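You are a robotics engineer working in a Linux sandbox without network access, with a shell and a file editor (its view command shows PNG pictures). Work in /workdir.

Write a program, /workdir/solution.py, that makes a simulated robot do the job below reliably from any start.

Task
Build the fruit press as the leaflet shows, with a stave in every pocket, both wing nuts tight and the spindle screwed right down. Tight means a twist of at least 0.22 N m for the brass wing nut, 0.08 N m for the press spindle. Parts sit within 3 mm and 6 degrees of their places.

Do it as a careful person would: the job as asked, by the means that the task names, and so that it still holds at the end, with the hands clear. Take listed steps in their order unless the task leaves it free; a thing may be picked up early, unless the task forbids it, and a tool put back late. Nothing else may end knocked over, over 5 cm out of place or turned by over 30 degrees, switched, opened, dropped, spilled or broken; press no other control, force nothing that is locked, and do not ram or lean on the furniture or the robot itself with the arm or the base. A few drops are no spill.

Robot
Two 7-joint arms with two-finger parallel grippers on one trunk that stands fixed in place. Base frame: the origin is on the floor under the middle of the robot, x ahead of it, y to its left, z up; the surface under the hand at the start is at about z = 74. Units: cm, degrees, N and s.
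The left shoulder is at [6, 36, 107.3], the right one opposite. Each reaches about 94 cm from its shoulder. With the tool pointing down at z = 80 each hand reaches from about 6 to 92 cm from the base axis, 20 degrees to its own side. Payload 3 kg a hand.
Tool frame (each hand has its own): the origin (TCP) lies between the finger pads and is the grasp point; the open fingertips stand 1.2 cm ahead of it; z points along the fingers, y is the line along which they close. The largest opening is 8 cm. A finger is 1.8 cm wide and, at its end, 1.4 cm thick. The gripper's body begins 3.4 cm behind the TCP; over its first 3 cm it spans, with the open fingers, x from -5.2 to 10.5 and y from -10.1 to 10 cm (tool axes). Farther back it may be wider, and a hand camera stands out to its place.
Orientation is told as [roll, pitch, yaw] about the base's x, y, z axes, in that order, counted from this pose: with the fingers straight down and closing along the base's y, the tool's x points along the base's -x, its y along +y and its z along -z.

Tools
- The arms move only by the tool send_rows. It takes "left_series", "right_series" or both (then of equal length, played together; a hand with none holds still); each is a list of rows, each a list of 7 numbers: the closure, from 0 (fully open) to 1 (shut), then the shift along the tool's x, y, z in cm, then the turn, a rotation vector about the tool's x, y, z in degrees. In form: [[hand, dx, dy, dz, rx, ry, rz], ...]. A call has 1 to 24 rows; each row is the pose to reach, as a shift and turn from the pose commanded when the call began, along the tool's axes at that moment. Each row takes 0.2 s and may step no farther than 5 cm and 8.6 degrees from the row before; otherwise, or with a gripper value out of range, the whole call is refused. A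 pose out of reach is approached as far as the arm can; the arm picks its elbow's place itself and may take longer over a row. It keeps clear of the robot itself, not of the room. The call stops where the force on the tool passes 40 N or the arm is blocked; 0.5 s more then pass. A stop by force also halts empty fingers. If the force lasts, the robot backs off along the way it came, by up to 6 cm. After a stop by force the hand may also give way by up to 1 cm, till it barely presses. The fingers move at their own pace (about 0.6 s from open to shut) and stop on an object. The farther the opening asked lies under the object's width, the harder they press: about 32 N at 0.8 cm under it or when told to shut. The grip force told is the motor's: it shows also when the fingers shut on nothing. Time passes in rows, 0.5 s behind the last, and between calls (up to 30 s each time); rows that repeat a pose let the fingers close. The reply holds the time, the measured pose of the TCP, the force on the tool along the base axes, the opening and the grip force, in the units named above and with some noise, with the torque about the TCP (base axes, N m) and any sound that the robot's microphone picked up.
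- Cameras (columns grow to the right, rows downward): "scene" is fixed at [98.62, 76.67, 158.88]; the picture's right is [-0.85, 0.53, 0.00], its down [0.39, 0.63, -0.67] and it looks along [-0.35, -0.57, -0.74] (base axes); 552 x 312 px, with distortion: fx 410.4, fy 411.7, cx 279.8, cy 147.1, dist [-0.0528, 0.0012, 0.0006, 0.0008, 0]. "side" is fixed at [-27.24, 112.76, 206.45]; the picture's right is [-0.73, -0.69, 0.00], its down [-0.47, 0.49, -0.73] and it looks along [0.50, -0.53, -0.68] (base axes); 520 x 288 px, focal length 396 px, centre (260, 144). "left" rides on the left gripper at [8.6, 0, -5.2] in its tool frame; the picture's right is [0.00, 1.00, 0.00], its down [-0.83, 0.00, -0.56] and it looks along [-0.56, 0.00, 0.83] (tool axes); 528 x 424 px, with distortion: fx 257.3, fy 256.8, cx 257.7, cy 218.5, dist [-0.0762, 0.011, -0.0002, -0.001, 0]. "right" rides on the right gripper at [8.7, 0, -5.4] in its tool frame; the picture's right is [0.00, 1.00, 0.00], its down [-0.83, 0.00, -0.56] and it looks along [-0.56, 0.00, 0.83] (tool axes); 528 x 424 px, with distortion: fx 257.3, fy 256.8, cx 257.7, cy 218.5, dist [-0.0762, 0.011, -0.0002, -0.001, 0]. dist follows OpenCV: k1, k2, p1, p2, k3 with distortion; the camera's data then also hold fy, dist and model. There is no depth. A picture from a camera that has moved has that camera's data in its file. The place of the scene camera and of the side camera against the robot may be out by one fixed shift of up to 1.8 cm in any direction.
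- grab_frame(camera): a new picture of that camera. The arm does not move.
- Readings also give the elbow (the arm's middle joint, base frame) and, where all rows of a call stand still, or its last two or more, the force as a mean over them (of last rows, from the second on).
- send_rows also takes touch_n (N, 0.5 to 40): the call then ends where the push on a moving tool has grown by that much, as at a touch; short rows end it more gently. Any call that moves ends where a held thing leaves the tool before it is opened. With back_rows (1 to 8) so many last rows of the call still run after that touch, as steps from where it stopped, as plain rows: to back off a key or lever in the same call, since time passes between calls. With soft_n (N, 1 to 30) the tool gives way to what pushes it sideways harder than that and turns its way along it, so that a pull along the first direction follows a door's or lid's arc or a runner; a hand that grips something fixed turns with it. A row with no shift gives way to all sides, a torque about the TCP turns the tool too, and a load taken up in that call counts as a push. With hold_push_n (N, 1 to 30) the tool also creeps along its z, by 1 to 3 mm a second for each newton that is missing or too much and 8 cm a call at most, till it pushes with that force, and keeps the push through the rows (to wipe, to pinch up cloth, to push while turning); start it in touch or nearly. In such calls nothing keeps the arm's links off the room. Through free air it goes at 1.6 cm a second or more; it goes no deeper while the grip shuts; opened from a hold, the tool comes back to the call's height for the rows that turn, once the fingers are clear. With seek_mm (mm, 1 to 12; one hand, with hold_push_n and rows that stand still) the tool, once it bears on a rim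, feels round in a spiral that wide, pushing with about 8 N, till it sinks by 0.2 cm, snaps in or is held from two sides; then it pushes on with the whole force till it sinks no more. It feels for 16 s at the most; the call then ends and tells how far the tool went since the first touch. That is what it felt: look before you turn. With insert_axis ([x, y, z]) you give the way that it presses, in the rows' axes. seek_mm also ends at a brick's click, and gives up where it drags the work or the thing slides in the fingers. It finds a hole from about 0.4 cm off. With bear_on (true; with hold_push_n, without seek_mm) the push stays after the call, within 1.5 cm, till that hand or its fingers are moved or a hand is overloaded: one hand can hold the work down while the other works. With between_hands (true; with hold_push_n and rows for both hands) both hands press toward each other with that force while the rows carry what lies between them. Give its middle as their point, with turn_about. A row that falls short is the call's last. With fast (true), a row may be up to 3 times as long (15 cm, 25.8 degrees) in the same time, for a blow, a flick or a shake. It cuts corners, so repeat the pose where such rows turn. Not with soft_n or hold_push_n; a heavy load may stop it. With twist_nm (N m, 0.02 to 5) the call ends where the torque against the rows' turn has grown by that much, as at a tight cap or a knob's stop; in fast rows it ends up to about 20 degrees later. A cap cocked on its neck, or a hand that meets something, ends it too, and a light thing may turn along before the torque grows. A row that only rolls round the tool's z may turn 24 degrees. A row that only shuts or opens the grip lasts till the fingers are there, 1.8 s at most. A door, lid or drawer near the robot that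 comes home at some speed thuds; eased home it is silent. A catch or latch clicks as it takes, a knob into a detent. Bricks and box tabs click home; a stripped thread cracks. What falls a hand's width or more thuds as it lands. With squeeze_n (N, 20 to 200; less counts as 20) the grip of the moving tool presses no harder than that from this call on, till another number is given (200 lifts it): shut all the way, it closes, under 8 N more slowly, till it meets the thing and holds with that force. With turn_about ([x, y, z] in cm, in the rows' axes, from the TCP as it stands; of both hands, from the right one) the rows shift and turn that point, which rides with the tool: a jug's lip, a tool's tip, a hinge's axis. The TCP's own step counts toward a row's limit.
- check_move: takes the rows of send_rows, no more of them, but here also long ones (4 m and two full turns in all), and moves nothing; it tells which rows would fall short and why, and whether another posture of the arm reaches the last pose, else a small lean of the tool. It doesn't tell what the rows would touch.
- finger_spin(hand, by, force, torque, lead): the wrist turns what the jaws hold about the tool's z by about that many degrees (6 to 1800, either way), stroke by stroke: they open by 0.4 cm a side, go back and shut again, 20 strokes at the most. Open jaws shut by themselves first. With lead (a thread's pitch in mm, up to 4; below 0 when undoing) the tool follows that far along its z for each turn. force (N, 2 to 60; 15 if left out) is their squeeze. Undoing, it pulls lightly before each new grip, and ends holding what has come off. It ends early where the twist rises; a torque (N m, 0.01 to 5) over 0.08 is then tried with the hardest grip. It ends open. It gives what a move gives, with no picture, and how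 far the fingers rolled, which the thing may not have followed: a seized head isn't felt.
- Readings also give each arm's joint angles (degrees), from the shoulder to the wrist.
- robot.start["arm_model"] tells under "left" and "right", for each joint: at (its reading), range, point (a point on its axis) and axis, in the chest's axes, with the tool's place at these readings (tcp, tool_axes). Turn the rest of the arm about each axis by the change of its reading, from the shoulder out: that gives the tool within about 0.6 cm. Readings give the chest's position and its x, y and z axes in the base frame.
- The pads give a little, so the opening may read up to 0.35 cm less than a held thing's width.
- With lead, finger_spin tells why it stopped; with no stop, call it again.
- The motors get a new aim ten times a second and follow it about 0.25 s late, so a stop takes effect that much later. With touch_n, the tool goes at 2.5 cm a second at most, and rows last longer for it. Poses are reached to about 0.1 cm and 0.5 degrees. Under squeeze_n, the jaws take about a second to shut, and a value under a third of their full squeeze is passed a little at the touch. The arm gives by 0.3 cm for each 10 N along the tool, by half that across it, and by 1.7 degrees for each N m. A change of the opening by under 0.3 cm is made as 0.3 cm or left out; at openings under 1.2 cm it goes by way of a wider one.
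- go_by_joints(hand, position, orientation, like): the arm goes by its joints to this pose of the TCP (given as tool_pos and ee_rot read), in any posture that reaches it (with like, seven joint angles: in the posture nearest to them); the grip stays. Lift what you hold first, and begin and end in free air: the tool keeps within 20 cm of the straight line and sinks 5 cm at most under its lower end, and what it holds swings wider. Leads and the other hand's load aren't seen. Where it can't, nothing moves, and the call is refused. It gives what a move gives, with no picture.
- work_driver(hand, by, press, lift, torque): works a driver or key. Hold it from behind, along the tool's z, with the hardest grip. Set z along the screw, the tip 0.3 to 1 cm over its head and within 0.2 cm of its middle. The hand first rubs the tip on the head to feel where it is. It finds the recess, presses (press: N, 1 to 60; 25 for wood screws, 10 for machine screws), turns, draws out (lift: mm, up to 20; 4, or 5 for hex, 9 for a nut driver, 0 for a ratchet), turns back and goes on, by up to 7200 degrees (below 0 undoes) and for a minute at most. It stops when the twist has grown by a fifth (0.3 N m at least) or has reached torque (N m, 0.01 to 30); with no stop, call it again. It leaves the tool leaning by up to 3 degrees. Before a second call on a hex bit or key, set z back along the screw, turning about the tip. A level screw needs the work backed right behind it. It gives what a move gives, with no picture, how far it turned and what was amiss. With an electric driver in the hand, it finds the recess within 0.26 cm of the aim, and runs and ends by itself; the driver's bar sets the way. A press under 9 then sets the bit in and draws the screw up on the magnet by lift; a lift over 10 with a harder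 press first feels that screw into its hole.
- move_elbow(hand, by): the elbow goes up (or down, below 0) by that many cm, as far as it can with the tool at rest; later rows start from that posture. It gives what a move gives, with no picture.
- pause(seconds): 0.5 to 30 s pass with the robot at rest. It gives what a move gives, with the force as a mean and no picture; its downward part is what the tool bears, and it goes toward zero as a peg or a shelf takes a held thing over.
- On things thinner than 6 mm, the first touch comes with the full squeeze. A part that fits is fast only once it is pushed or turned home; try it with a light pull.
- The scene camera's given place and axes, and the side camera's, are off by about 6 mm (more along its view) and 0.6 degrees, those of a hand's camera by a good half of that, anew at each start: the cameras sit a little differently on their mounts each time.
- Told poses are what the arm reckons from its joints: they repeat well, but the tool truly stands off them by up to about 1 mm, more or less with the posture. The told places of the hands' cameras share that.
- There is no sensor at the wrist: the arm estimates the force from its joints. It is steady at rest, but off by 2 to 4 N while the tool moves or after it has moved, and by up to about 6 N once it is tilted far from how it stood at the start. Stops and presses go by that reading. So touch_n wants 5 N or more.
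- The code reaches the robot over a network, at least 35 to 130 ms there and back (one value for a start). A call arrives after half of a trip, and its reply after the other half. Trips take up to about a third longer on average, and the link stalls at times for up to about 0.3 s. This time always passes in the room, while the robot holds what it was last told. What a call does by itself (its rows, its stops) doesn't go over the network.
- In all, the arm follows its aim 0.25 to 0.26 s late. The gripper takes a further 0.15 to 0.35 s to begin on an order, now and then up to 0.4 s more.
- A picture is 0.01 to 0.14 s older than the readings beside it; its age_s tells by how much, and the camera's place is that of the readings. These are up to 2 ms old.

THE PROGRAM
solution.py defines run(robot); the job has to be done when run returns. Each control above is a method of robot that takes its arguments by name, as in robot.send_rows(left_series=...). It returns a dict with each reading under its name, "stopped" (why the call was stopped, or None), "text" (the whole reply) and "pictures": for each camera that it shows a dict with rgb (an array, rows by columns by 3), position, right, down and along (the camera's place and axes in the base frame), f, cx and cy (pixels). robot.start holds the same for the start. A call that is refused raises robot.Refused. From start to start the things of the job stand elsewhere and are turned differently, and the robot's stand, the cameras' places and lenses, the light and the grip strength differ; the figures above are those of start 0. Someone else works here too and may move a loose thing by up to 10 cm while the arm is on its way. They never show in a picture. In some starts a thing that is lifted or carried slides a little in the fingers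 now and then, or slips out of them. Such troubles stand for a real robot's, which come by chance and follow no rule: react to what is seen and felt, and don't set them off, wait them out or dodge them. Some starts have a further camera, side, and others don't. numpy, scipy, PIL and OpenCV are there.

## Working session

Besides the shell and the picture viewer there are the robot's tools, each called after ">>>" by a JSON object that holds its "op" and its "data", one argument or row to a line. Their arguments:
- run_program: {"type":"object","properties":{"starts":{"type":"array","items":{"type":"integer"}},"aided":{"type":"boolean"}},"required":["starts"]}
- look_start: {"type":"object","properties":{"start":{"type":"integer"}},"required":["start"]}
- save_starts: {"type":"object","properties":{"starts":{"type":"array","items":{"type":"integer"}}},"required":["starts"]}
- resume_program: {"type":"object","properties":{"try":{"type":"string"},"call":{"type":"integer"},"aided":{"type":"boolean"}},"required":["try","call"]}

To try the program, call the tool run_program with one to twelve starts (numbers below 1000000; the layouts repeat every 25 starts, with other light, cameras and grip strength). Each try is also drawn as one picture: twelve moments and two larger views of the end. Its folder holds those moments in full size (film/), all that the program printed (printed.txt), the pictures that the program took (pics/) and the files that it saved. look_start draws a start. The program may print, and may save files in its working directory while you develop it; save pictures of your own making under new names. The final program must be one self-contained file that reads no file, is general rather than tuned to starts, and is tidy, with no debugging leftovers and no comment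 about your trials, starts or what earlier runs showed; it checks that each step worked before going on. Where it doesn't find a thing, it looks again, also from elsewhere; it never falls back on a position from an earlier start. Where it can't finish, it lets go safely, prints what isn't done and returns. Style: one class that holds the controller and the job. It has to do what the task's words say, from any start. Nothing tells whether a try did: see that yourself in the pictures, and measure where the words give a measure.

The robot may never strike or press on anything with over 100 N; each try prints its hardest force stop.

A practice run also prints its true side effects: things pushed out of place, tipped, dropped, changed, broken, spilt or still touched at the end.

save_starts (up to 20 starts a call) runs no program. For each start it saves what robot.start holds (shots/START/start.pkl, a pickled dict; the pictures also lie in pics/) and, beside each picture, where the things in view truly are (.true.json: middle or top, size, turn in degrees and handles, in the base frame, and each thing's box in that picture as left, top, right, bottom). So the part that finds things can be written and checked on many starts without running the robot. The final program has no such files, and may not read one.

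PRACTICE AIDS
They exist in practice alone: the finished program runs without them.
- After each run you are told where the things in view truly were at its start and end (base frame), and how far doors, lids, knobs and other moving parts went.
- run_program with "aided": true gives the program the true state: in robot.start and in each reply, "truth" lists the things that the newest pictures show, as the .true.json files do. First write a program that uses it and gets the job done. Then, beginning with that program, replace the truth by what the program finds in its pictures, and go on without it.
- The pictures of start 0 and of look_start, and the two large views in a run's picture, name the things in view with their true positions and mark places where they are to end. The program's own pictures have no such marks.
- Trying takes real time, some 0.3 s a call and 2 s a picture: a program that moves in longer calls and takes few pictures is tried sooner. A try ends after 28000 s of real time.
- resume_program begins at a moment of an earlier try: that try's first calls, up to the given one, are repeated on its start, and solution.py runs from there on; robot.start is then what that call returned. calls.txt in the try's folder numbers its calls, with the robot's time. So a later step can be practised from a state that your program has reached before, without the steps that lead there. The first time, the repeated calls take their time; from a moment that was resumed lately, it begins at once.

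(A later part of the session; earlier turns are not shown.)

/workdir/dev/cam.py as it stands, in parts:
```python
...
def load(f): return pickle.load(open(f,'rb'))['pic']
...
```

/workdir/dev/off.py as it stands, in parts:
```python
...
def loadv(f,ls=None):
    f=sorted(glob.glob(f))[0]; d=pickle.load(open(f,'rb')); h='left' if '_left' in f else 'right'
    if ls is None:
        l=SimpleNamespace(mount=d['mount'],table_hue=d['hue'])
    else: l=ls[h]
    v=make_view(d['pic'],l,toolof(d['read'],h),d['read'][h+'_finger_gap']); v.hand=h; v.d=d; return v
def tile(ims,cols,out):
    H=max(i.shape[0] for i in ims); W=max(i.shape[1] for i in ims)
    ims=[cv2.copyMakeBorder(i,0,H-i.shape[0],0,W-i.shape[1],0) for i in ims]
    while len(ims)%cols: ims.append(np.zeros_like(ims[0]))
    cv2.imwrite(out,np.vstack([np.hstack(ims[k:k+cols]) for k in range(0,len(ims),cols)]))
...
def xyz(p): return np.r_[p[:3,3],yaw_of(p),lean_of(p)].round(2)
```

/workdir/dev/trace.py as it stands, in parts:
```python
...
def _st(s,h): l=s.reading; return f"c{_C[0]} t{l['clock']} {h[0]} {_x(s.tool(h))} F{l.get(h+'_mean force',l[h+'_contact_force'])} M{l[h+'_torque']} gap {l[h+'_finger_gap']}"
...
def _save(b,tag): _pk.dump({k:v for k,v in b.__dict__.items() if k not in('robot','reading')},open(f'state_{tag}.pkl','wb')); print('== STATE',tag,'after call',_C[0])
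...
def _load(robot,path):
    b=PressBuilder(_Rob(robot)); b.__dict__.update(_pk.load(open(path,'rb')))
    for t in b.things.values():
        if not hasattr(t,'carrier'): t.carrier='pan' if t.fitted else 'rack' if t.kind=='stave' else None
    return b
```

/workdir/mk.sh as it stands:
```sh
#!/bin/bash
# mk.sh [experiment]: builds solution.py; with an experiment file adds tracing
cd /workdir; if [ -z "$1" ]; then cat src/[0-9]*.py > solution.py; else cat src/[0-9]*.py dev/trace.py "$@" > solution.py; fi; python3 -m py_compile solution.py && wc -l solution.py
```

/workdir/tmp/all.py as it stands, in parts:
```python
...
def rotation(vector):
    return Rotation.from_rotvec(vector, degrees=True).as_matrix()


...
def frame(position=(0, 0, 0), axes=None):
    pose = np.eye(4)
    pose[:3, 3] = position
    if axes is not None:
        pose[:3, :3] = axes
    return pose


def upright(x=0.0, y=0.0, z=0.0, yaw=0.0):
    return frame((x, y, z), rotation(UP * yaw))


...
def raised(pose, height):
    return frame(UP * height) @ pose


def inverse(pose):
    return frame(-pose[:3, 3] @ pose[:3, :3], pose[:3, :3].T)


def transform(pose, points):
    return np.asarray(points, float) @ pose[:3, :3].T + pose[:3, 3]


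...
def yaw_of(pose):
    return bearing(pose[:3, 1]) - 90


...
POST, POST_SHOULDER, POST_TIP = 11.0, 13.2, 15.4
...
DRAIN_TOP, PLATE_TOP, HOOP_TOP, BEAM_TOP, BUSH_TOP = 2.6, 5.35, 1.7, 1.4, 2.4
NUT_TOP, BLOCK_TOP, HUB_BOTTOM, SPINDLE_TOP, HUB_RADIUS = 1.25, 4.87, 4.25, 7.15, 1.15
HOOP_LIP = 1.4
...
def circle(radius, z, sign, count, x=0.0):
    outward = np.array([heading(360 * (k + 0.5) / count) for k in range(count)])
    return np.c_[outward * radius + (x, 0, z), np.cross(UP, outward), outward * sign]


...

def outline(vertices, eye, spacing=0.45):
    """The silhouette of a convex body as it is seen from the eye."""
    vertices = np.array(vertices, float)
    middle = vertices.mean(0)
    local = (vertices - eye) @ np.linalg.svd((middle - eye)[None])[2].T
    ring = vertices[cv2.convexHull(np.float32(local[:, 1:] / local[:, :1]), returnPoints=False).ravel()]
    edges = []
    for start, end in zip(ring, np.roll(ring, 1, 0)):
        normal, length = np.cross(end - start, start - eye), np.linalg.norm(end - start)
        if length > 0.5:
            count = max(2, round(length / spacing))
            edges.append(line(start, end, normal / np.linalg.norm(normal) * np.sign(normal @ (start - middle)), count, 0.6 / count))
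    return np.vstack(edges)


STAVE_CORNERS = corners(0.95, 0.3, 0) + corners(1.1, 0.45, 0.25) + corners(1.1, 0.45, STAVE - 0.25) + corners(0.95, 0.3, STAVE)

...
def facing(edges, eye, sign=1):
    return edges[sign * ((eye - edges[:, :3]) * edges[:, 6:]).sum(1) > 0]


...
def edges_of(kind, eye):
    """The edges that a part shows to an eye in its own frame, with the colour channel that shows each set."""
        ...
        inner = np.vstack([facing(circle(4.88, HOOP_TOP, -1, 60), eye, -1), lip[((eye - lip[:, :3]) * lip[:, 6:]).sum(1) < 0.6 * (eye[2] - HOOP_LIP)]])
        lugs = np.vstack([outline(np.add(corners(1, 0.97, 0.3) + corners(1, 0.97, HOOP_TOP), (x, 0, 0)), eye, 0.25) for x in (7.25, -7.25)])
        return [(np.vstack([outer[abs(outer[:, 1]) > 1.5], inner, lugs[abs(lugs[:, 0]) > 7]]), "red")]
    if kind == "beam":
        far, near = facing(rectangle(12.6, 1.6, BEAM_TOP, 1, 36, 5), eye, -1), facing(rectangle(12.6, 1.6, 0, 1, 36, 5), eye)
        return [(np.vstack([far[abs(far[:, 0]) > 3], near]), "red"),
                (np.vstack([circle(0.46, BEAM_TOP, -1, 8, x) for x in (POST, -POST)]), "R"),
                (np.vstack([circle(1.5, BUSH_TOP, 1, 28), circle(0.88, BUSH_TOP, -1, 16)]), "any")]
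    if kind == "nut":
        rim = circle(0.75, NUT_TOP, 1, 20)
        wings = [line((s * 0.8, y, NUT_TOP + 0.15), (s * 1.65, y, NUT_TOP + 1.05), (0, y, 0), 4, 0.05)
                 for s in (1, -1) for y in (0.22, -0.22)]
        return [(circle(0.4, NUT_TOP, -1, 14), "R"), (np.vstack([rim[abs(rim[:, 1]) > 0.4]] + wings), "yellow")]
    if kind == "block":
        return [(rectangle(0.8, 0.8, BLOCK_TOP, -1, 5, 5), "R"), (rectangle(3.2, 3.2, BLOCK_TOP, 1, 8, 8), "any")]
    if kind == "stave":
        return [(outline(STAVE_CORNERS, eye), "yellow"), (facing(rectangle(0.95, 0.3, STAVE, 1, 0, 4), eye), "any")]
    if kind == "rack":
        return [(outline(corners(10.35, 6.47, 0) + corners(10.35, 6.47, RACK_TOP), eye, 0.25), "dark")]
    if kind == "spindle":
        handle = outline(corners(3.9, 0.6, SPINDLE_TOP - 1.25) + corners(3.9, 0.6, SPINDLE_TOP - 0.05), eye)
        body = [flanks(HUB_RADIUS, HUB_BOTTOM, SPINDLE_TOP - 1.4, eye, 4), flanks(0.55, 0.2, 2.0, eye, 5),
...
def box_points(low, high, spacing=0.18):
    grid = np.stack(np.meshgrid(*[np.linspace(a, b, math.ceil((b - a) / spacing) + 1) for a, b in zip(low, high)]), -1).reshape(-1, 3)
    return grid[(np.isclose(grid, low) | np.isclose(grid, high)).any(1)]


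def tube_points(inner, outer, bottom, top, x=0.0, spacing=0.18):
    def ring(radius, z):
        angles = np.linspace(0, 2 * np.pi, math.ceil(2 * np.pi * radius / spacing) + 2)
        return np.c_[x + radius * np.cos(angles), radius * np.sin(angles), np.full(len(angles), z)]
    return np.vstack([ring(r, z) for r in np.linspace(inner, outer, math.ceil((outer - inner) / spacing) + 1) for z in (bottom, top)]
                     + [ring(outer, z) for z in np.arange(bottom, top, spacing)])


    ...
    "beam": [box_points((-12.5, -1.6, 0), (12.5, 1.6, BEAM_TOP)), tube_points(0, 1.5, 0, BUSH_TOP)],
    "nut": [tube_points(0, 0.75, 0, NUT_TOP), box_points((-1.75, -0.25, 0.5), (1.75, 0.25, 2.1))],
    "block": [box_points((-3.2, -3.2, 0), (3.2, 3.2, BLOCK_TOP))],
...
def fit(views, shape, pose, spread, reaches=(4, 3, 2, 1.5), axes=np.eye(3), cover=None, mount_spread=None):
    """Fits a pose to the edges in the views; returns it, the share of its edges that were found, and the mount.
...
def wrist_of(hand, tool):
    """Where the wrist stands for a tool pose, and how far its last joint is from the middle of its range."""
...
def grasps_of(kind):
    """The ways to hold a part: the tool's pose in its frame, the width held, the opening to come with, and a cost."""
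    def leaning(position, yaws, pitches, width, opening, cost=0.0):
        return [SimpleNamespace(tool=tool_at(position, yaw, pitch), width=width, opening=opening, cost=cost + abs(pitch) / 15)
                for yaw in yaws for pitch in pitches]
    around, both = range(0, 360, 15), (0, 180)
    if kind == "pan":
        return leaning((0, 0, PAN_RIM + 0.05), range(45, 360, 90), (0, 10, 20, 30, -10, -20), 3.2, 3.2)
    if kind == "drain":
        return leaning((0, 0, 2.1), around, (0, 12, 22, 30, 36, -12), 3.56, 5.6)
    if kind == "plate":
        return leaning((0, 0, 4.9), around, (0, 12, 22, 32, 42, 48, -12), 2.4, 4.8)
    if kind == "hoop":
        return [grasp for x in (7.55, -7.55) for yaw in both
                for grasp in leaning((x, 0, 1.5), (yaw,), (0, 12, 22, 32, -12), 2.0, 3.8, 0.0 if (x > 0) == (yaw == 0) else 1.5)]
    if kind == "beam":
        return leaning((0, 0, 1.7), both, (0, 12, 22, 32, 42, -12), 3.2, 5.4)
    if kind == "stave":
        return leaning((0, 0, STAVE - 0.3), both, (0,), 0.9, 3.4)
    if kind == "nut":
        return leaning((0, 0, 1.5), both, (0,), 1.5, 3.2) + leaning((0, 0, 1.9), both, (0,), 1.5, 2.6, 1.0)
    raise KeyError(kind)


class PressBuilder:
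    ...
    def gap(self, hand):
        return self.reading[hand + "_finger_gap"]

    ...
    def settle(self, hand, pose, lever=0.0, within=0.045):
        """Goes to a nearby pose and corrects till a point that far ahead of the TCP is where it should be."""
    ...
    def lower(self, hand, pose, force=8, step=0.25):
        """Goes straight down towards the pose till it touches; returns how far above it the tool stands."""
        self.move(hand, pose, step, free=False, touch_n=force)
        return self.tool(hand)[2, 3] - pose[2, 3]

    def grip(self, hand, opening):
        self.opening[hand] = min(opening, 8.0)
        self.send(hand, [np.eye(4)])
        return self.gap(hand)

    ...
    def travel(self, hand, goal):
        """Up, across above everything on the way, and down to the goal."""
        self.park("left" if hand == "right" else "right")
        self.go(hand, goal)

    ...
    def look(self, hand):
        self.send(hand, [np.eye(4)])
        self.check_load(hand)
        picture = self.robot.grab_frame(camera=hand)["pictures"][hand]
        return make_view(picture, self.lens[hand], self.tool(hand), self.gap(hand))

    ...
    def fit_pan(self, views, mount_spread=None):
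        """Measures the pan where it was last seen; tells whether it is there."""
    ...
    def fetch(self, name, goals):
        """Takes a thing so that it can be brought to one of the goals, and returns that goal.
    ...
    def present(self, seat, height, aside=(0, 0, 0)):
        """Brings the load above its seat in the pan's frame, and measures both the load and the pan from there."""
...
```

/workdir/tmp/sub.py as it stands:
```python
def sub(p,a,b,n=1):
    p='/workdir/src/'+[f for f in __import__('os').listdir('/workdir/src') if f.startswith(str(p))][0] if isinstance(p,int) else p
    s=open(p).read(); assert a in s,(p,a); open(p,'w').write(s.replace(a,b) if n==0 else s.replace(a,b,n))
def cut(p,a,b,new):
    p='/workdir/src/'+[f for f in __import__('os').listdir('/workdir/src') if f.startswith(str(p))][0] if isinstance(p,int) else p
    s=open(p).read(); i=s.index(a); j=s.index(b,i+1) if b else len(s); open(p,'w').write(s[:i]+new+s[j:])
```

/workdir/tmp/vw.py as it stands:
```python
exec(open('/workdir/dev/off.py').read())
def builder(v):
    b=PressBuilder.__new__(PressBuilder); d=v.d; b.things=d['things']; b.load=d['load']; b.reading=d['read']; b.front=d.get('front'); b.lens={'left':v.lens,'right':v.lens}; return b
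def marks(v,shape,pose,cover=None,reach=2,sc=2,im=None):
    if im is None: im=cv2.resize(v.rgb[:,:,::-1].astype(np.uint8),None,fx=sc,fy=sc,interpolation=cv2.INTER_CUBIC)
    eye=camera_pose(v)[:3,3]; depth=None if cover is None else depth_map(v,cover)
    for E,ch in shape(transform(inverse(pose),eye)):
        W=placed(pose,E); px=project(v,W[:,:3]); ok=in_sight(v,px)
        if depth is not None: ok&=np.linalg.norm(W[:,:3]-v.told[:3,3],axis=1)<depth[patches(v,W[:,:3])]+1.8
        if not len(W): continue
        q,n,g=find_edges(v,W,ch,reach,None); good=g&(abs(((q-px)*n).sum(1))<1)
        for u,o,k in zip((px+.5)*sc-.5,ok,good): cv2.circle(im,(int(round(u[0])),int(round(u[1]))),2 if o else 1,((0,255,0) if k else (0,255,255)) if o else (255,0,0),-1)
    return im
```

View /workdir/tmp/o.png

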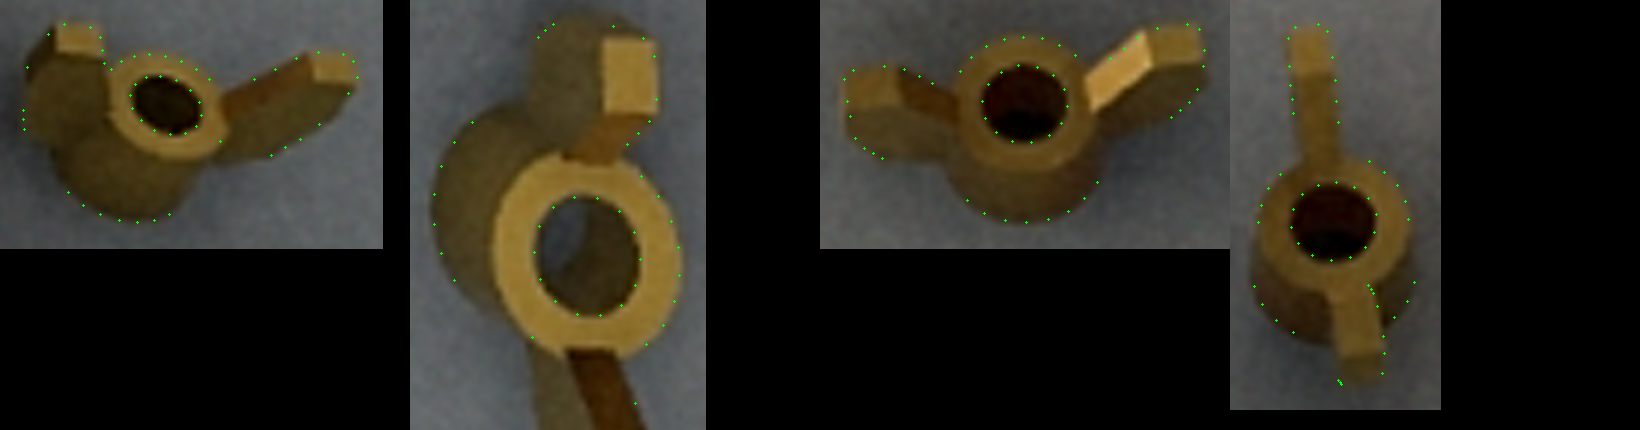

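```bash
cd /workdir && python3 - <<'E'
exec(open('/workdir/tmp/sub.py').read())
sub(2,'= 1.25, 4.87','= 1.12, 4.87')
cut(2,'''    if kind == "nut":
        rim''','    if kind == "block":','''    if kind == "nut":
        body = np.vstack([facing(circle(0.87, 0, 1, 24), eye), facing(circle(0.74, NUT_TOP, 1, 24), eye, -1)])
        wings = np.vstack([outline([(s * x, y, z) for x, z in WING for y in (0.19, -0.19)], eye, 0.25, 0.3) for s in (1, -1)])
        return [(circle(0.42, NUT_TOP, -1, 14), "R"), (np.vstack([body[abs(body[:, 1]) > 0.4], wings[abs(wings[:, 0]) > 0.95]]), "yellow")]
''')
sub(2,'def outline(vertices, eye, spacing=0.45):','def outline(vertices, eye, spacing=0.45, shortest=0.5):')
sub(2,'if length > 0.5:','if length > shortest:')
sub(2,'STAVE_CORNERS =','WING = [(0.75, 0.2), (1.4, 0.55), (1.7, 1.1), (1.7, 2.04), (1.25, 2.04), (0.75, NUT_TOP)]\nSTAVE_CORNERS =')
sub(2,'tube_points(0, 0.75, 0, NUT_TOP), box_points((-1.75, -0.25, 0.5), (1.75, 0.25, 2.1))','tube_points(0, 0.87, 0, NUT_TOP), box_points((-1.72, -0.2, 0.5), (1.72, 0.2, 2.05))')
sub(4,'return leaning((0, 0, 1.5), both, (0,), 1.5, 3.2) + leaning((0, 0, 1.9), both, (0,), 1.5, 2.6, 1.0)','return leaning((0, 0, 1.45), both, (0,), 1.7, 3.2)')
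E
cat > dev/x2.py <<'E'
def twist(b,h,angle,step,**o):
    n=math.ceil(abs(angle)/step); rows=[[1-b.opening[h]/8,0,0,0,0,0,angle*k/n] for k in range(1,n+1)]; t0=b.tool(h)
    b.reading=b.robot.send_rows(**{h+'_series':rows},**o)
    if b.reading['stopped']: b.aim[h]=b.tool(h)
    else: b.aim[h]=b.aim[h]@frame(axes=rotation((0,0,angle)))
    if 'hold_push_n' in o: b.aim[h][2,3]=b.tool(h)[2,3]
    print('   twist',angle,'roll %.0f'%wrist_of(h,b.tool(h))[1],_st(b,h),b.reading['stopped'] or '')
def run(robot):
    b=_load(robot,'/workdir/runs/017_start0/state_beam.pkl'); _C[0]=370
    b.things['first nut'].pose=upright(57.2,-18.3,74,-246); b.things['second nut'].pose=upright(47.6,-11.9,74,-231)
    P=lambda:b.things['pan'].pose
    seat=inverse(P())@b.fetch('first nut',[P()@upright(-POST,0,POST_SHOULDER+BEAM_TOP,y) for y in range(0,360,30)]); h=b.load.hand
    tool=P()@seat@inverse(b.load.hold); seat=seat@upright(yaw=135-wrist_of(h,tool)[1])
    b.present(seat,5.0); _save(b,'nutheld')
    tool=P()@seat@inverse(b.load.hold); b.travel(h,raised(tool,2.5)); b.look(h); b.settle(h,raised(tool,1.2),1.45); b.lower(h,tool,6,0.15); b.look(h); _save(b,'nuton')
    for k in range(3): twist(b,h,90,15,hold_push_n=5,twist_nm=0.2)
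    b.look(h); b.load=None
    for k in range(13):
        b.grip(h,4.4); twist(b,h,-180,23)
        if k%3==0: b.look(h)
        b.grip(h,0); print('  gripped',_st(b,h)); _save(b,f's{k}')
        twist(b,h,180,15,hold_push_n=4,twist_nm=0.2)
        if b.reading['stopped']: break
    b.grip(h,4.4); b.look(h); print('end')
E
./mk.sh dev/x2.py
```

```text
1169 solution.py
```

>>> {"op": "resume_program", "data": {
  "try": "017_start0",
  "call": 370,
  "aided": true
}}

```text
start 0: the program ran to its end; ended at 581 s after 47 calls; force stops 0; side effects: none; picture: runs/018_start0/film.png
truly, at the start (base frame, cm): press pan middle [67.7, 14.7, 81.7], turned -173.0 degrees; drain plate middle [89.2, 35.8, 75.3], turned 173.0 degrees; beech stave middle [49.4, 49.0, 79.0], turned -86.0 degrees; beech stave middle [49.7, 43.6, 79.0], turned -86.0 degrees; beech stave middle [50.1, 38.2, 79.0], turned -86.0 degrees; beech stave middle [50.5, 32.8, 79.0], turned -86.0 degrees; beech stave middle [54.4, 49.3, 79.0], turned -86.0 degrees; beech stave middle [54.7, 43.9, 79.0], turned -86.0 degrees; beech stave middle [55.1, 38.6, 79.0], turned -86.0 degrees; beech stave middle [55.5, 33.2, 79.0], turned -86.0 degrees; beech stave middle [59.3, 49.7, 79.0], turned -86.0 degrees; beech stave middle [59.7, 44.3, 79.0], turned -86.0 degrees; beech stave middle [60.1, 38.9, 79.0], turned -86.0 degrees; beech stave middle [60.5, 33.5, 79.0], turned -86.0 degrees; red hoop middle [72.5, -11.6, 74.8], turned -95.0 degrees; pressure plate middle [71.2, 47.6, 76.7], turned -87.0 degrees
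truly, at the end (base frame, cm): press pan middle [58.3, 9.3, 81.7], turned 163.0 degrees; beech stave middle [53.5, 10.9, 81.5], turned -122.0 degrees; beech stave middle [55.4, 12.7, 81.5], turned -152.0 degrees; beech stave middle [58.1, 13.4, 81.5], turned -2.0 degrees; beech stave middle [60.7, 12.6, 81.5], turned -32.0 degrees; beech stave middle [62.6, 10.6, 81.5], turned -61.0 degrees; beech stave middle [63.2, 7.9, 81.5], turned -92.0 degrees; beech stave middle [62.4, 5.3, 81.5], turned -122.0 degrees; beech stave middle [60.5, 3.5, 81.5], turned -151.0 degrees; beech stave middle [57.8, 2.9, 81.5], turned -2.0 degrees; beech stave middle [55.2, 3.6, 81.5], turned -32.0 degrees; beech stave middle [53.3, 5.6, 81.5], turned -61.0 degrees; beech stave middle [52.7, 8.3, 81.5], turned -91.0 degrees; red hoop middle [57.9, 8.2, 85.4], turned -16.0 degrees; pressure plate middle [58.0, 8.0, 82.3], turned -134.0 degrees; press crossbar middle [58.1, 8.2, 88.4], turned 163.0 degrees
 moved [-0.02 -0.07  0.  ] [0.   0.   0.13] 
    pan True [ 57.93   8.01  74.   -17.38   0.  ]
== STATE nutheld after call 382
    lower left 0.84 err [0.03 0.03] [0.   0.01 0.08] c387 t540.7 r [  47.44   11.28   90.83 -131.1     0.6 ] F[0.2, -0.7, 0.2] M[0.09, 0.02, 0.28] gap 1.59 stop
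== STATE nuton after call 389
   twist 90 roll 45 c390 t543.2 r [  47.43   11.44   90.78 -221.6     0.45] F[-0.8, 1.3, 6.4] M[0.21, 0.17, 0.1] gap 1.58 
   twist 90 roll -45 c391 t545.0 r [47.59 11.45 90.78 48.5   0.28] F[3.0, 5.1, 5.7] M[-0.09, 0.13, 0.23] gap 1.58 
   twist 90 roll -135 c392 t546.7 r [ 47.58  11.29  90.75 -41.6    0.22] F[0.8, -0.9, 4.4] M[0.04, 0.05, 0.09] gap 1.58 
   twist -180 roll 46 c396 t551.2 r [  47.43   11.23   90.44 -220.7     0.54] F[0.0, 2.6, 1.3] M[-0.17, 0.19, 0.01] gap 4.38 
  gripped c399 t553.3 r [  47.49   11.26   90.44 -221.2     0.54] F[3.17, 2.75, -0.3] M[-0.12, 0.49, 0.14] gap 1.65
== STATE s0 after call 399
   twist 180 roll -135 c400 t556.3 r [ 47.42  11.32  90.36 -41.6    0.32] F[-1.0, 0.5, 2.8] M[0.12, 0.29, 0.26] gap 1.64 
   twist -180 roll 45 c402 t559.5 r [  47.47   11.26   90.3  -221.1     0.51] F[1.2, -1.1, -0.3] M[0.1, 0.31, 0.05] gap 4.44 
  gripped c403 t561.2 r [  47.47   11.28   90.27 -221.2     0.51] F[1.17, -0.01, 1.22] M[0.0, 0.32, 0.16] gap 1.65
== STATE s1 after call 403
   twist 180 roll -135 c404 t564.5 r [ 47.4   11.32  90.2  -41.6    0.4 ] F[0.4, 0.2, 3.1] M[0.0, 0.21, 0.13] gap 1.64 
   twist -180 roll 45 c406 t567.6 r [  47.46   11.21   90.08 -220.8     0.45] F[0.5, -1.2, 1.1] M[0.09, 0.04, -0.02] gap 4.44 
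  gripped c407 t569.5 r [  47.44   11.24   90.07 -221.3     0.45] F[-0.98, 0.84, 1.36] M[-0.04, -0.13, 0.23] gap 1.65
== STATE s2 after call 407
   twist 180 roll -135 c408 t572.4 r [ 47.39  11.28  90.   -41.7    0.41] F[-1.2, 0.9, 6.0] M[-0.08, 0.16, 0.12] gap 1.65 
   twist -180 roll 45 c410 t576.2 r [  47.52   11.26   89.85 -221.4     0.51] F[0.8, -0.6, 0.7] M[0.05, 0.24, -0.05] gap 4.44 
  gripped c413 t578.2 r [  47.44   11.26   89.85 -221.3     0.61] F[1.71, -1.81, -0.66] M[0.22, 0.34, 0.04] gap 1.66
== STATE s3 after call 413
      !! 414 send_rows ['stopped in row 3 (right hand): the torque grew by the amount asked; the commanded pose is now the measured one']
   twist 180 roll 25 c414 t579.3 r [  47.43   11.25   89.85 -241.7     0.5 ] F[0.3, 2.8, -0.1] M[-0.18, 0.19, 0.11] gap 1.65 stopped in row 3 (right hand): the torque grew by the amount asked; the commanded pose is now the measured one
end
```

```bash
cd /workdir && cut -c1-170 runs/018_start0/printed.txt | sed -n 1,9p; ls runs/018_start0/v*; python3 - <<'E'
exec(open('/workdir/tmp/vw.py').read())
ims=[]
for n in (2,3,4,5,6,7,8):
    v=loadv(f'runs/018_start0/v{n:03d}*'); ims.append(cv2.resize(v.rgb[::-1,::-1,::-1].astype(np.uint8)[50:250,190:340],None,fx=2.5,fy=2.5,interpolation=cv2.INTER_CUBIC))
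tile(ims,4,'tmp/o.png')
E
```

```text
     v1 fit share 0.89 moved [0.05 0.07 0.  ] [ 0.    0.   -0.16] 
    lower left 0.01 err [0.05 0.03] [-0.03  0.31  0.16] c375 t525.9 r [  57.3   -18.2    75.46 -246.      0.32] F[1.2, -0.9, 1.3] M[0.04, 0.25, 0.15] gap 3.25
  took first nut cost 2.2 at [  57.25  -18.23   74.   -246.16    0.  ] c378 t529.1 r [  57.29  -18.26   77.92 -246.      0.4 ] F[0.8, -0.9, -1.9] M[0.09, 0.13, -0.05] gap
     v2 fit share 0.67 moved [0.01 0.04 0.04] [ 0.18 -0.54  0.04] 
     v2 fit share 0.67 moved [0.01 0.04 0.04] [ 0.18 -0.54  0.04] 
    hold [ 0.07 -0.01  1.39] [0.01 0.59 0.12]
     v2 fit share 0.91 moved [-0.02 -0.07  0.  ] [0.   0.   0.13] 
    pan True [ 57.93   8.01  74.   -17.38   0.  ]
== STATE nutheld after call 382
runs/018_start0/v001_right.pkl
runs/018_start0/v002_right.pkl
runs/018_start0/v003_right.pkl
runs/018_start0/v004_right.pkl
runs/018_start0/v005_right.pkl
runs/018_start0/v006_right.pkl
runs/018_start0/v007_right.pkl
runs/018_start0/v008_right.pkl
```

View /workdir/tmp/o.png

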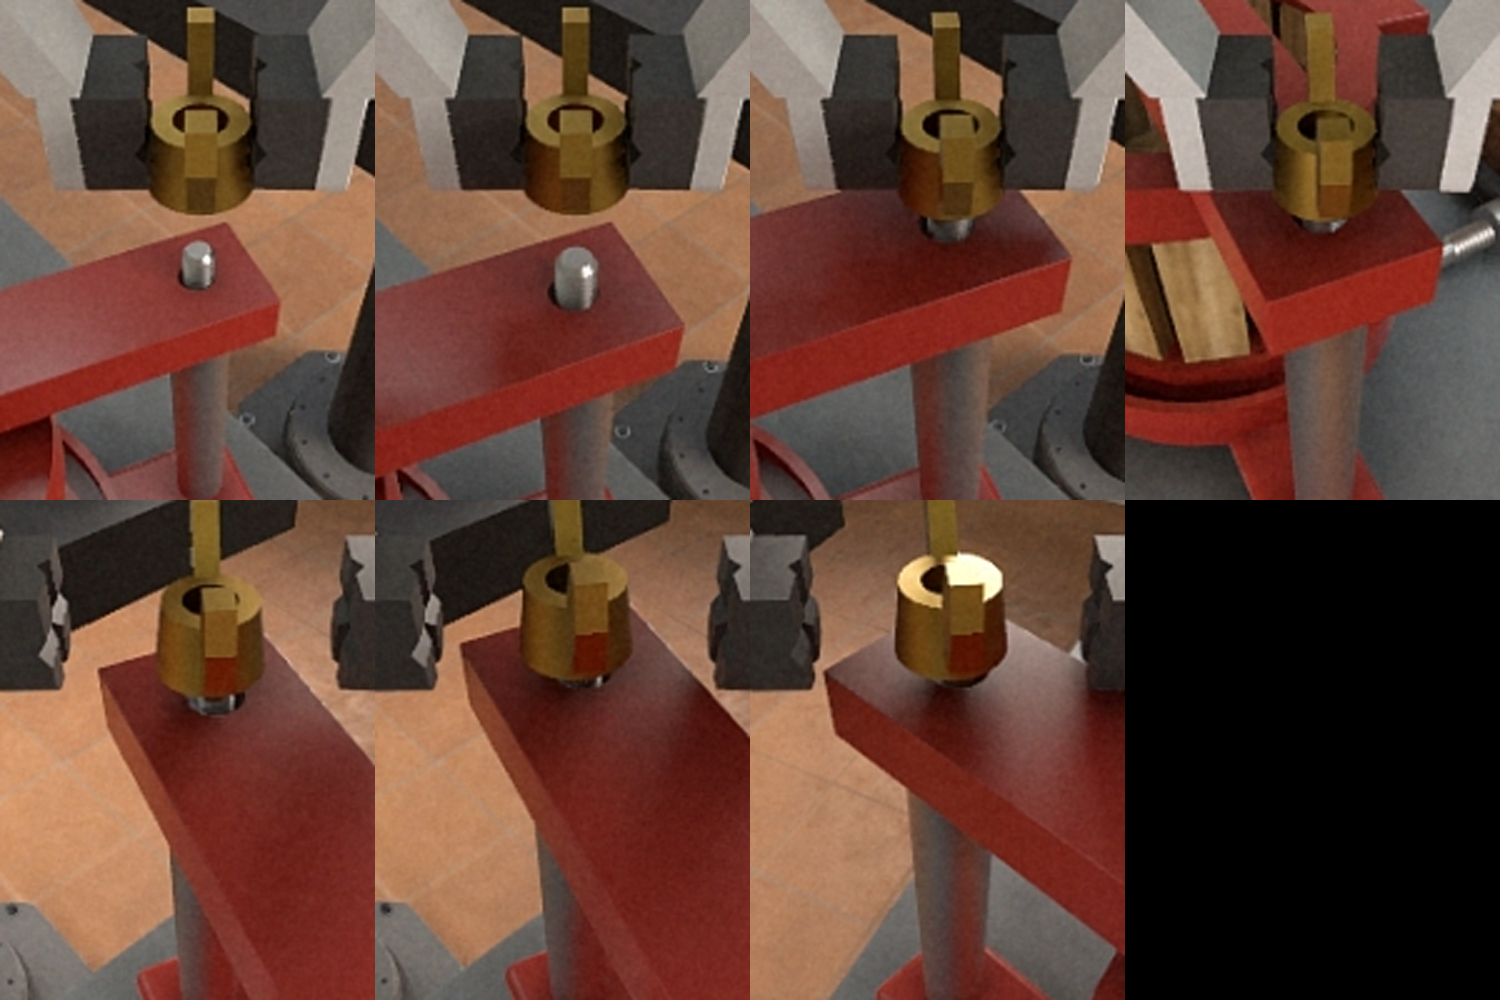

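```bash
cd /workdir && python3 - <<'E'
exec(open('/workdir/tmp/vw.py').read())
for n,turn in ((4,0),(5,270),(6,270),(7,270+540),(8,270+540+21)):
    v=loadv(f'runs/018_start0/v{n:03d}*'); b=builder(v); pan=b.things['pan'].pose
    p0=upright(*transform(pan,(-11,0,0))[:2],89.1,yaw_of(v.tool))
    for sp in ((0.001,0.001,0.5,0,0,8),(0.1,0.1,0.5,0,0,8)):
        p,sh,_=fit([v],lambda e:edges_of('nut',e),p0,sp,(14,10,7,5,3,2)); print(n,turn,'%.2f'%sh,xyz(p),xyz(p0)[:2],end=' | ')
    print(b.fit_pan([v]),transform(b.things['pan'].pose,(-11,0,0))[:2])
E
```

```text
4 0 0.63 [  47.43   11.3    89.33 -129.85    0.  ] [47.44 11.3 ] | 4 0 0.68 [  47.43   11.35   89.35 -128.39    0.  ] [47.44 11.3 ] | True [47.429 11.334]
5 270 0.65 [ 47.44  11.3   89.3  -36.5    0.  ] [47.44 11.3 ] | 5 270 0.88 [ 47.4   11.39  89.36 -37.76   0.  ] [47.44 11.3 ] | True [47.529 11.234]
6 270 0.71 [  47.44   11.3    89.3  -218.78    0.  ] [47.44 11.3 ] | 6 270 0.73 [  47.46   11.31   89.3  -218.17    0.  ] [47.44 11.3 ] | False [47.435 11.298]
7 810 0.42 [  47.44   11.3    89.06 -211.61    0.  ] [47.44 11.3 ] | 7 810 0.73 [  47.39   11.23   89.1  -214.8     0.  ] [47.44 11.3 ] | False [47.435 11.298]
8 831 0.31 [  47.43   11.3    88.93 -236.35    0.  ] [47.44 11.3 ] | 8 831 0.56 [  47.28   11.5    88.74 -234.63    0.  ] [47.44 11.3 ] | True [47.369 11.247]
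```

```bash
cd /workdir && python3 - <<'E'
s=open('/workdir/dev/x2.py').read()
s=s[:s.index('def run')].replace("_st(b,h),b.reading['stopped'] or '')","_st(b,h),'STOP' if b.reading['stopped'] else '')")
open('/workdir/dev/tw.py','w').write(s)
open('/workdir/dev/x2.py','w').write('''def run(robot):
    b=_load(robot,'/workdir/runs/018_start0/state_s2.pkl'); _C[0]=407; h='right'; b.aim[h]=b.tool(h)
    for k in range(13):
        twist(b,h,180,15,twist_nm=0.15)
        if b.reading['stopped']: break
        b.grip(h,4.4); twist(b,h,-180,23)
        if k%2==0: b.look(h)
        b.grip(h,0); _save(b,f's{k}')
    b.look(h); _save(b,'seated')
    for k in range(22):
        twist(b,h,4,2)
        if k%7==6: b.look(h)
    b.grip(h,4.4); b.look(h); print(_st(b,h))
''')
E
./mk.sh dev/tw.py dev/x2.py
```

```text
1165 solution.py
```

>>> {"op": "resume_program", "data": {
  "try": "018_start0",
  "call": 407
}}

```text
start 0: the program ran to its end; ended at 616 s after 44 calls; force stops 0; side effects: none; picture: runs/019_start0/film.png
truly, at the start (base frame, cm): press pan middle [67.7, 14.7, 81.7], turned -173.0 degrees; drain plate middle [89.2, 35.8, 75.3], turned 173.0 degrees; beech stave middle [49.4, 49.0, 79.0], turned -86.0 degrees; beech stave middle [49.7, 43.6, 79.0], turned -86.0 degrees; beech stave middle [50.1, 38.2, 79.0], turned -86.0 degrees; beech stave middle [50.5, 32.8, 79.0], turned -86.0 degrees; beech stave middle [54.4, 49.3, 79.0], turned -86.0 degrees; beech stave middle [54.7, 43.9, 79.0], turned -86.0 degrees; beech stave middle [55.1, 38.6, 79.0], turned -86.0 degrees; beech stave middle [55.5, 33.2, 79.0], turned -86.0 degrees; beech stave middle [59.3, 49.7, 79.0], turned -86.0 degrees; beech stave middle [59.7, 44.3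, 79.0], turned -86.0 degrees; beech stave middle [60.1, 38.9, 79.0], turned -86.0 degrees; beech stave middle [60.5, 33.5, 79.0], turned -86.0 degrees; red hoop middle [72.5, -11.6, 74.8], turned -95.0 degrees; pressure plate middle [71.2, 47.6, 76.7], turned -87.0 degrees
truly, at the end (base frame, cm): press pan middle [58.3, 9.3, 81.7], turned 163.0 degrees; drain plate middle [58.0, 8.1, 78.3], turned -39.0 degrees; beech stave middle [53.5, 10.9, 81.5], turned -122.0 degrees; beech stave middle [55.4, 12.7, 81.5], turned -152.0 degrees; beech stave middle [58.1, 13.4, 81.5], turned -2.0 degrees; beech stave middle [60.7, 12.6, 81.5], turned -32.0 degrees; beech stave middle [62.6, 10.6, 81.5], turned -61.0 degrees; beech stave middle [63.2, 7.9, 81.5], turned -92.0 degrees; beech stave middle [62.4, 5.3, 81.5], turned -122.0 degrees; beech stave middle [60.5, 3.5, 81.5], turned -151.0 degrees; beech stave middle [57.8, 2.9, 81.5], turned -2.0 degrees; beech stave middle [53.3, 5.6, 81.5], turned -61.0 degrees; beech stave middle [52.7, 8.3, 81.5], turned -91.0 degrees; red hoop middle [57.9, 8.2, 85.4], turned -16.0 degrees; pressure plate middle [58.0, 8.0, 82.3], turned -134.0 degrees; press crossbar middle [58.0, 8.1, 88.4], turned 163.0 degrees
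 -0.9] M[0.08, 0.13, 0.19] gap 1.61 
   twist 4 roll -180 c434 t602.9 r [ 47.43  11.24  90.   -86.2    0.32] F[0.2, -1.9, 0.4] M[0.08, 0.13, 0.04] gap 1.59 
   twist 4 roll 176 c435 t603.8 r [ 47.42  11.23  90.   -90.4    0.3 ] F[0.7, -0.3, 3.2] M[0.04, 0.27, 0.18] gap 1.57 
   twist 4 roll 172 c436 t604.9 r [ 47.42  11.22  90.   -94.6    0.22] F[0.0, 0.1, 0.1] M[-0.02, 0.2, 0.27] gap 1.56 
   twist 4 roll 168 c439 t606.6 r [ 47.41  11.22  90.   -98.5    0.14] F[0.4, -2.7, 0.4] M[0.11, 0.31, 0.17] gap 1.56 
   twist 4 roll 166 c440 t607.5 r [  47.41   11.22   90.   -100.1     0.22] F[-0.3, -2.1, 0.0] M[0.24, 0.19, 0.16] gap 1.55 
      !! 441 send_rows ['right hand out of reach, approached as far as the arm can: row 2 (row 2: the arm would meet the other arm; short by 0.0 cm and 4.0 degrees)']
   twist 4 roll 166 c441 t608.5 r [  47.41   11.22   90.   -100.1     0.1 ] F[-0.8, -1.9, -0.2] M[0.24, 0.08, 0.16] gap 1.55 
      !! 442 send_rows ['right hand out of reach, approached as far as the arm can: row 2 (row 2: the arm would meet the other arm; short by 0.0 cm and 4.0 degrees)']
   twist 4 roll 166 c442 t609.4 r [  47.41   11.22   90.   -100.1     0.14] F[-0.6, -1.7, -0.2] M[0.23, 0.14, 0.15] gap 1.55 
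      !! 443 send_rows ['right hand out of reach, approached as far as the arm can: row 2 (row 2: the arm would meet the other arm; short by 0.0 cm and 4.0 degrees)']
   twist 4 roll 166 c443 t610.4 r [  47.41   11.22   90.   -100.1     0.28] F[-0.6, -1.6, -0.2] M[0.21, 0.18, 0.16] gap 1.55 
      !! 444 send_rows ['right hand out of reach, approached as far as the arm can: row 2 (row 2: the arm would meet the other arm; short by 0.0 cm and 4.0 degrees)']
   twist 4 roll 166 c444 t611.3 r [  47.41   11.22   90.   -100.1     0.28] F[-0.5, -1.5, -0.1] M[0.19, 0.2, 0.16] gap 1.55 
      !! 445 send_rows ['right hand out of reach, approached as far as the arm can: row 2 (row 2: the arm would meet the other arm; short by 0.0 cm and 4.0 degrees)']
   twist 4 roll 166 c445 t612.2 r [  47.41   11.22   90.   -100.1     0.28] F[-0.6, -1.6, -0.3] M[0.2, 0.17, 0.16] gap 1.55 
      !! 448 send_rows ['right hand out of reach, approached as far as the arm can: row 2 (row 2: the arm would meet the other arm; short by 0.0 cm and 4.0 degrees)']
   twist 4 roll 166 c448 t614.0 r [  47.41   11.22   90.   -100.1     0.22] F[-0.6, -1.6, -0.2] M[0.2, 0.15, 0.15] gap 1.55 
c451 t615.9 r [  47.41   11.22   90.   -100.1     0.28] F[-0.21, -1.9, -0.27] M[0.19, 0.16, 0.14] gap 4.35
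```

```bash
cd /workdir && grep -v STATE runs/019_start0/printed.txt | cut -c1-150 | head -22; python3 - <<'E'
exec(open('/workdir/tmp/vw.py').read())
ims=[]
for f in sorted(glob.glob('runs/019_start0/v*')):
    v=loadv(f); ims.append(cv2.resize(v.rgb[::-1,::-1,::-1].astype(np.uint8)[30:190,200:340],None,fx=2.2,fy=2.2,interpolation=cv2.INTER_CUBIC))
tile(ims,4,'tmp/o.png')
E
```

```text
   twist 180 roll -136 c408 t572.4 r [ 47.4   11.29  90.03 -41.8    0.36] F[-2.5, 2.5, 2.3] M[-0.1, 0.18, 0.1] gap 1.65 
   twist -180 roll 46 c410 t575.7 r [  47.49   11.28   90.07 -220.7     0.5 ] F[-2.1, -1.3, 0.8] M[0.05, -0.05, 0.17] gap 4.44 
   twist 180 roll -135 c414 t581.1 r [ 47.42  11.27  90.02 -41.3    0.42] F[0.9, -0.9, 1.0] M[-0.04, 0.33, 0.0] gap 1.64 
   twist -180 roll 45 c416 t584.4 r [  47.41   11.33   90.12 -220.8     0.4 ] F[2.2, 0.4, 0.4] M[-0.08, 0.37, 0.07] gap 4.44 
      !! 418 send_rows ['stopped in row 12 (right hand): the torque grew by the amount asked; the commanded pose is now the measured one']
   twist 180 roll -132 c418 t590.0 r [ 47.43  11.26  90.01 -38.6    0.3 ] F[0.6, -0.3, 1.4] M[-0.06, 0.12, 0.17] gap 1.63 STOP
   twist 4 roll -136 c421 t591.7 r [ 47.43  11.26  90.01 -42.6    0.4 ] F[0.5, -0.5, 0.7] M[0.01, 0.29, 0.22] gap 1.63 
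   twist 4 roll -140 c422 t592.7 r [ 47.43  11.26  90.01 -46.4    0.3 ] F[0.0, -2.5, 1.1] M[0.25, 0.28, 0.0] gap 1.63 
   twist 4 roll -144 c423 t593.6 r [ 47.43  11.26  90.01 -50.5    0.3 ] F[0.6, -1.0, 0.9] M[0.16, 0.17, 0.03] gap 1.63 
   twist 4 roll -148 c424 t594.5 r [ 47.43  11.26  90.01 -54.3    0.2 ] F[0.8, 0.2, -0.2] M[-0.03, 0.16, 0.02] gap 1.63 
   twist 4 roll -152 c425 t595.5 r [ 47.43  11.26  90.01 -58.3    0.2 ] F[0.0, -0.6, 0.4] M[0.11, 0.12, 0.07] gap 1.63 
   twist 4 roll -156 c426 t596.4 r [ 47.43  11.26  90.01 -62.4    0.32] F[-0.6, 0.0, -0.1] M[0.15, 0.01, 0.23] gap 1.63 
   twist 4 roll -160 c427 t597.4 r [ 47.43  11.26  90.   -66.1    0.22] F[-0.3, 0.9, 0.2] M[0.02, 0.25, 0.2] gap 1.63 
   twist 4 roll -164 c430 t599.1 r [ 47.42  11.26  90.01 -70.6    0.22] F[0.7, 1.2, 1.0] M[-0.18, 0.24, 0.11] gap 1.62 
   twist 4 roll -168 c431 t600.0 r [ 47.43  11.26  90.01 -74.3    0.32] F[1.1, -2.1, 1.2] M[0.2, 0.37, 0.07] gap 1.62 
   twist 4 roll -172 c432 t601.0 r [ 47.43  11.25  90.   -78.4    0.32] F[-1.4, -0.9, -0.4] M[0.14, 0.05, -0.04] gap 1.62 
   twist 4 roll -176 c433 t601.9 r [ 47.42  11.25  90.   -82.4    0.28] F[1.0, -2.2, -0.9] M[0.08, 0.13, 0.19] gap 1.61 
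   twist 4 roll -180 c434 t602.9 r [ 47.43  11.24  90.   -86.2    0.32] F[0.2, -1.9, 0.4] M[0.08, 0.13, 0.04] gap 1.59 
   twist 4 roll 176 c435 t603.8 r [ 47.42  11.23  90.   -90.4    0.3 ] F[0.7, -0.3, 3.2] M[0.04, 0.27, 0.18] gap 1.57 
   twist 4 roll 172 c436 t604.9 r [ 47.42  11.22  90.   -94.6    0.22] F[0.0, 0.1, 0.1] M[-0.02, 0.2, 0.27] gap 1.56 
   twist 4 roll 168 c439 t606.6 r [ 47.41  11.22  90.   -98.5    0.14] F[0.4, -2.7, 0.4] M[0.11, 0.31, 0.17] gap 1.56 
   twist 4 roll 166 c440 t607.5 r [  47.41   11.22   90.   -100.1     0.22] F[-0.3, -2.1, 0.0] M[0.24, 0.19, 0.16] gap 1.55 
```

View /workdir/tmp/o.png

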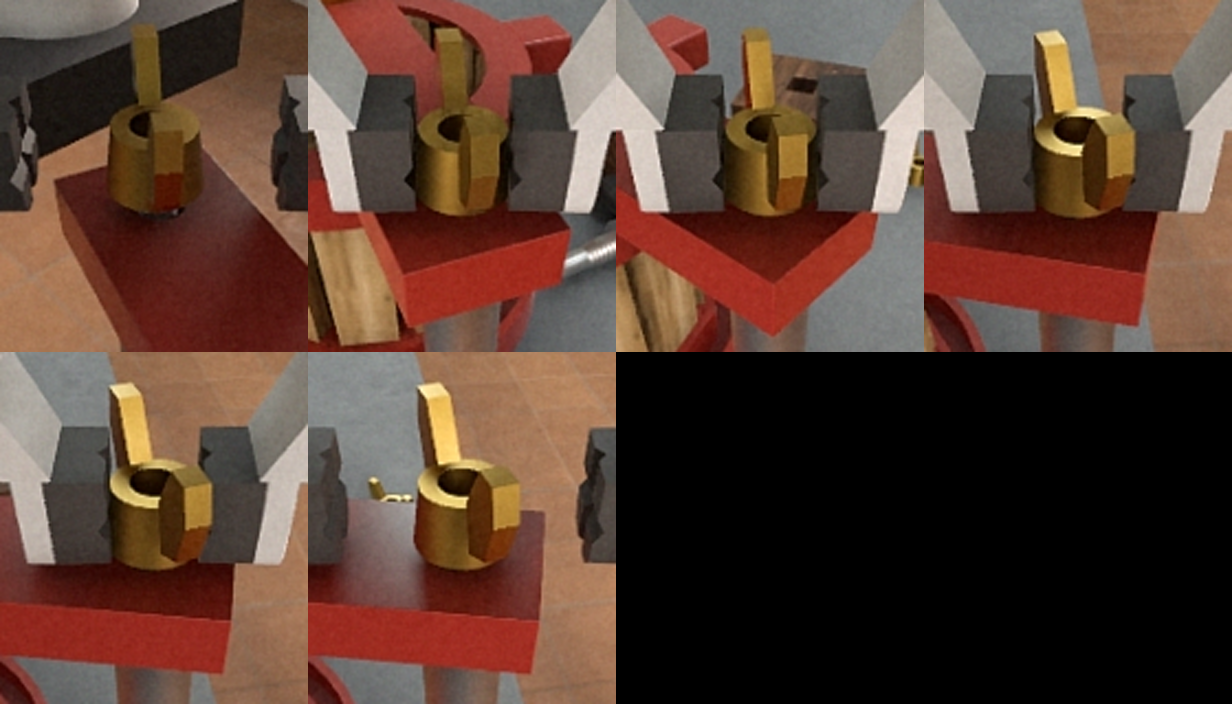

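```bash
cd /workdir && cat > dev/x2.py <<'E'
def run(robot):
    b=_load(robot,'/workdir/runs/019_start0/state_seated.pkl'); _C[0]=420; h='right'; b.aim[h]=b.tool(h)
    b.grip(h,4.4); twist(b,h,-180,23); b.grip(h,0); _save(b,'pre'); twist(b,h,40,8)
    for k in range(14):
        twist(b,h,8,2); m0=b.reading[h+'_torque'][2]; g=b.gap(h)
        b.reading=b.robot.pause(seconds=0.5); m1=b.reading[h+'_torque'][2]; b.grip(h,4.4); m2=b.reading[h+'_torque'][2]
        v=b.look(h); print(f'ang {48+8*k} gap {g} M {m0} {m1} open {m2} d {m1-m2:.2f}')
        b.grip(h,0); print('   closed',b.gap(h),b.reading[h+'_torque'][2])
    b.grip(h,4.4); print('end')
E
./mk.sh dev/tw.py dev/x2.py
```

```text
1161 solution.py
```

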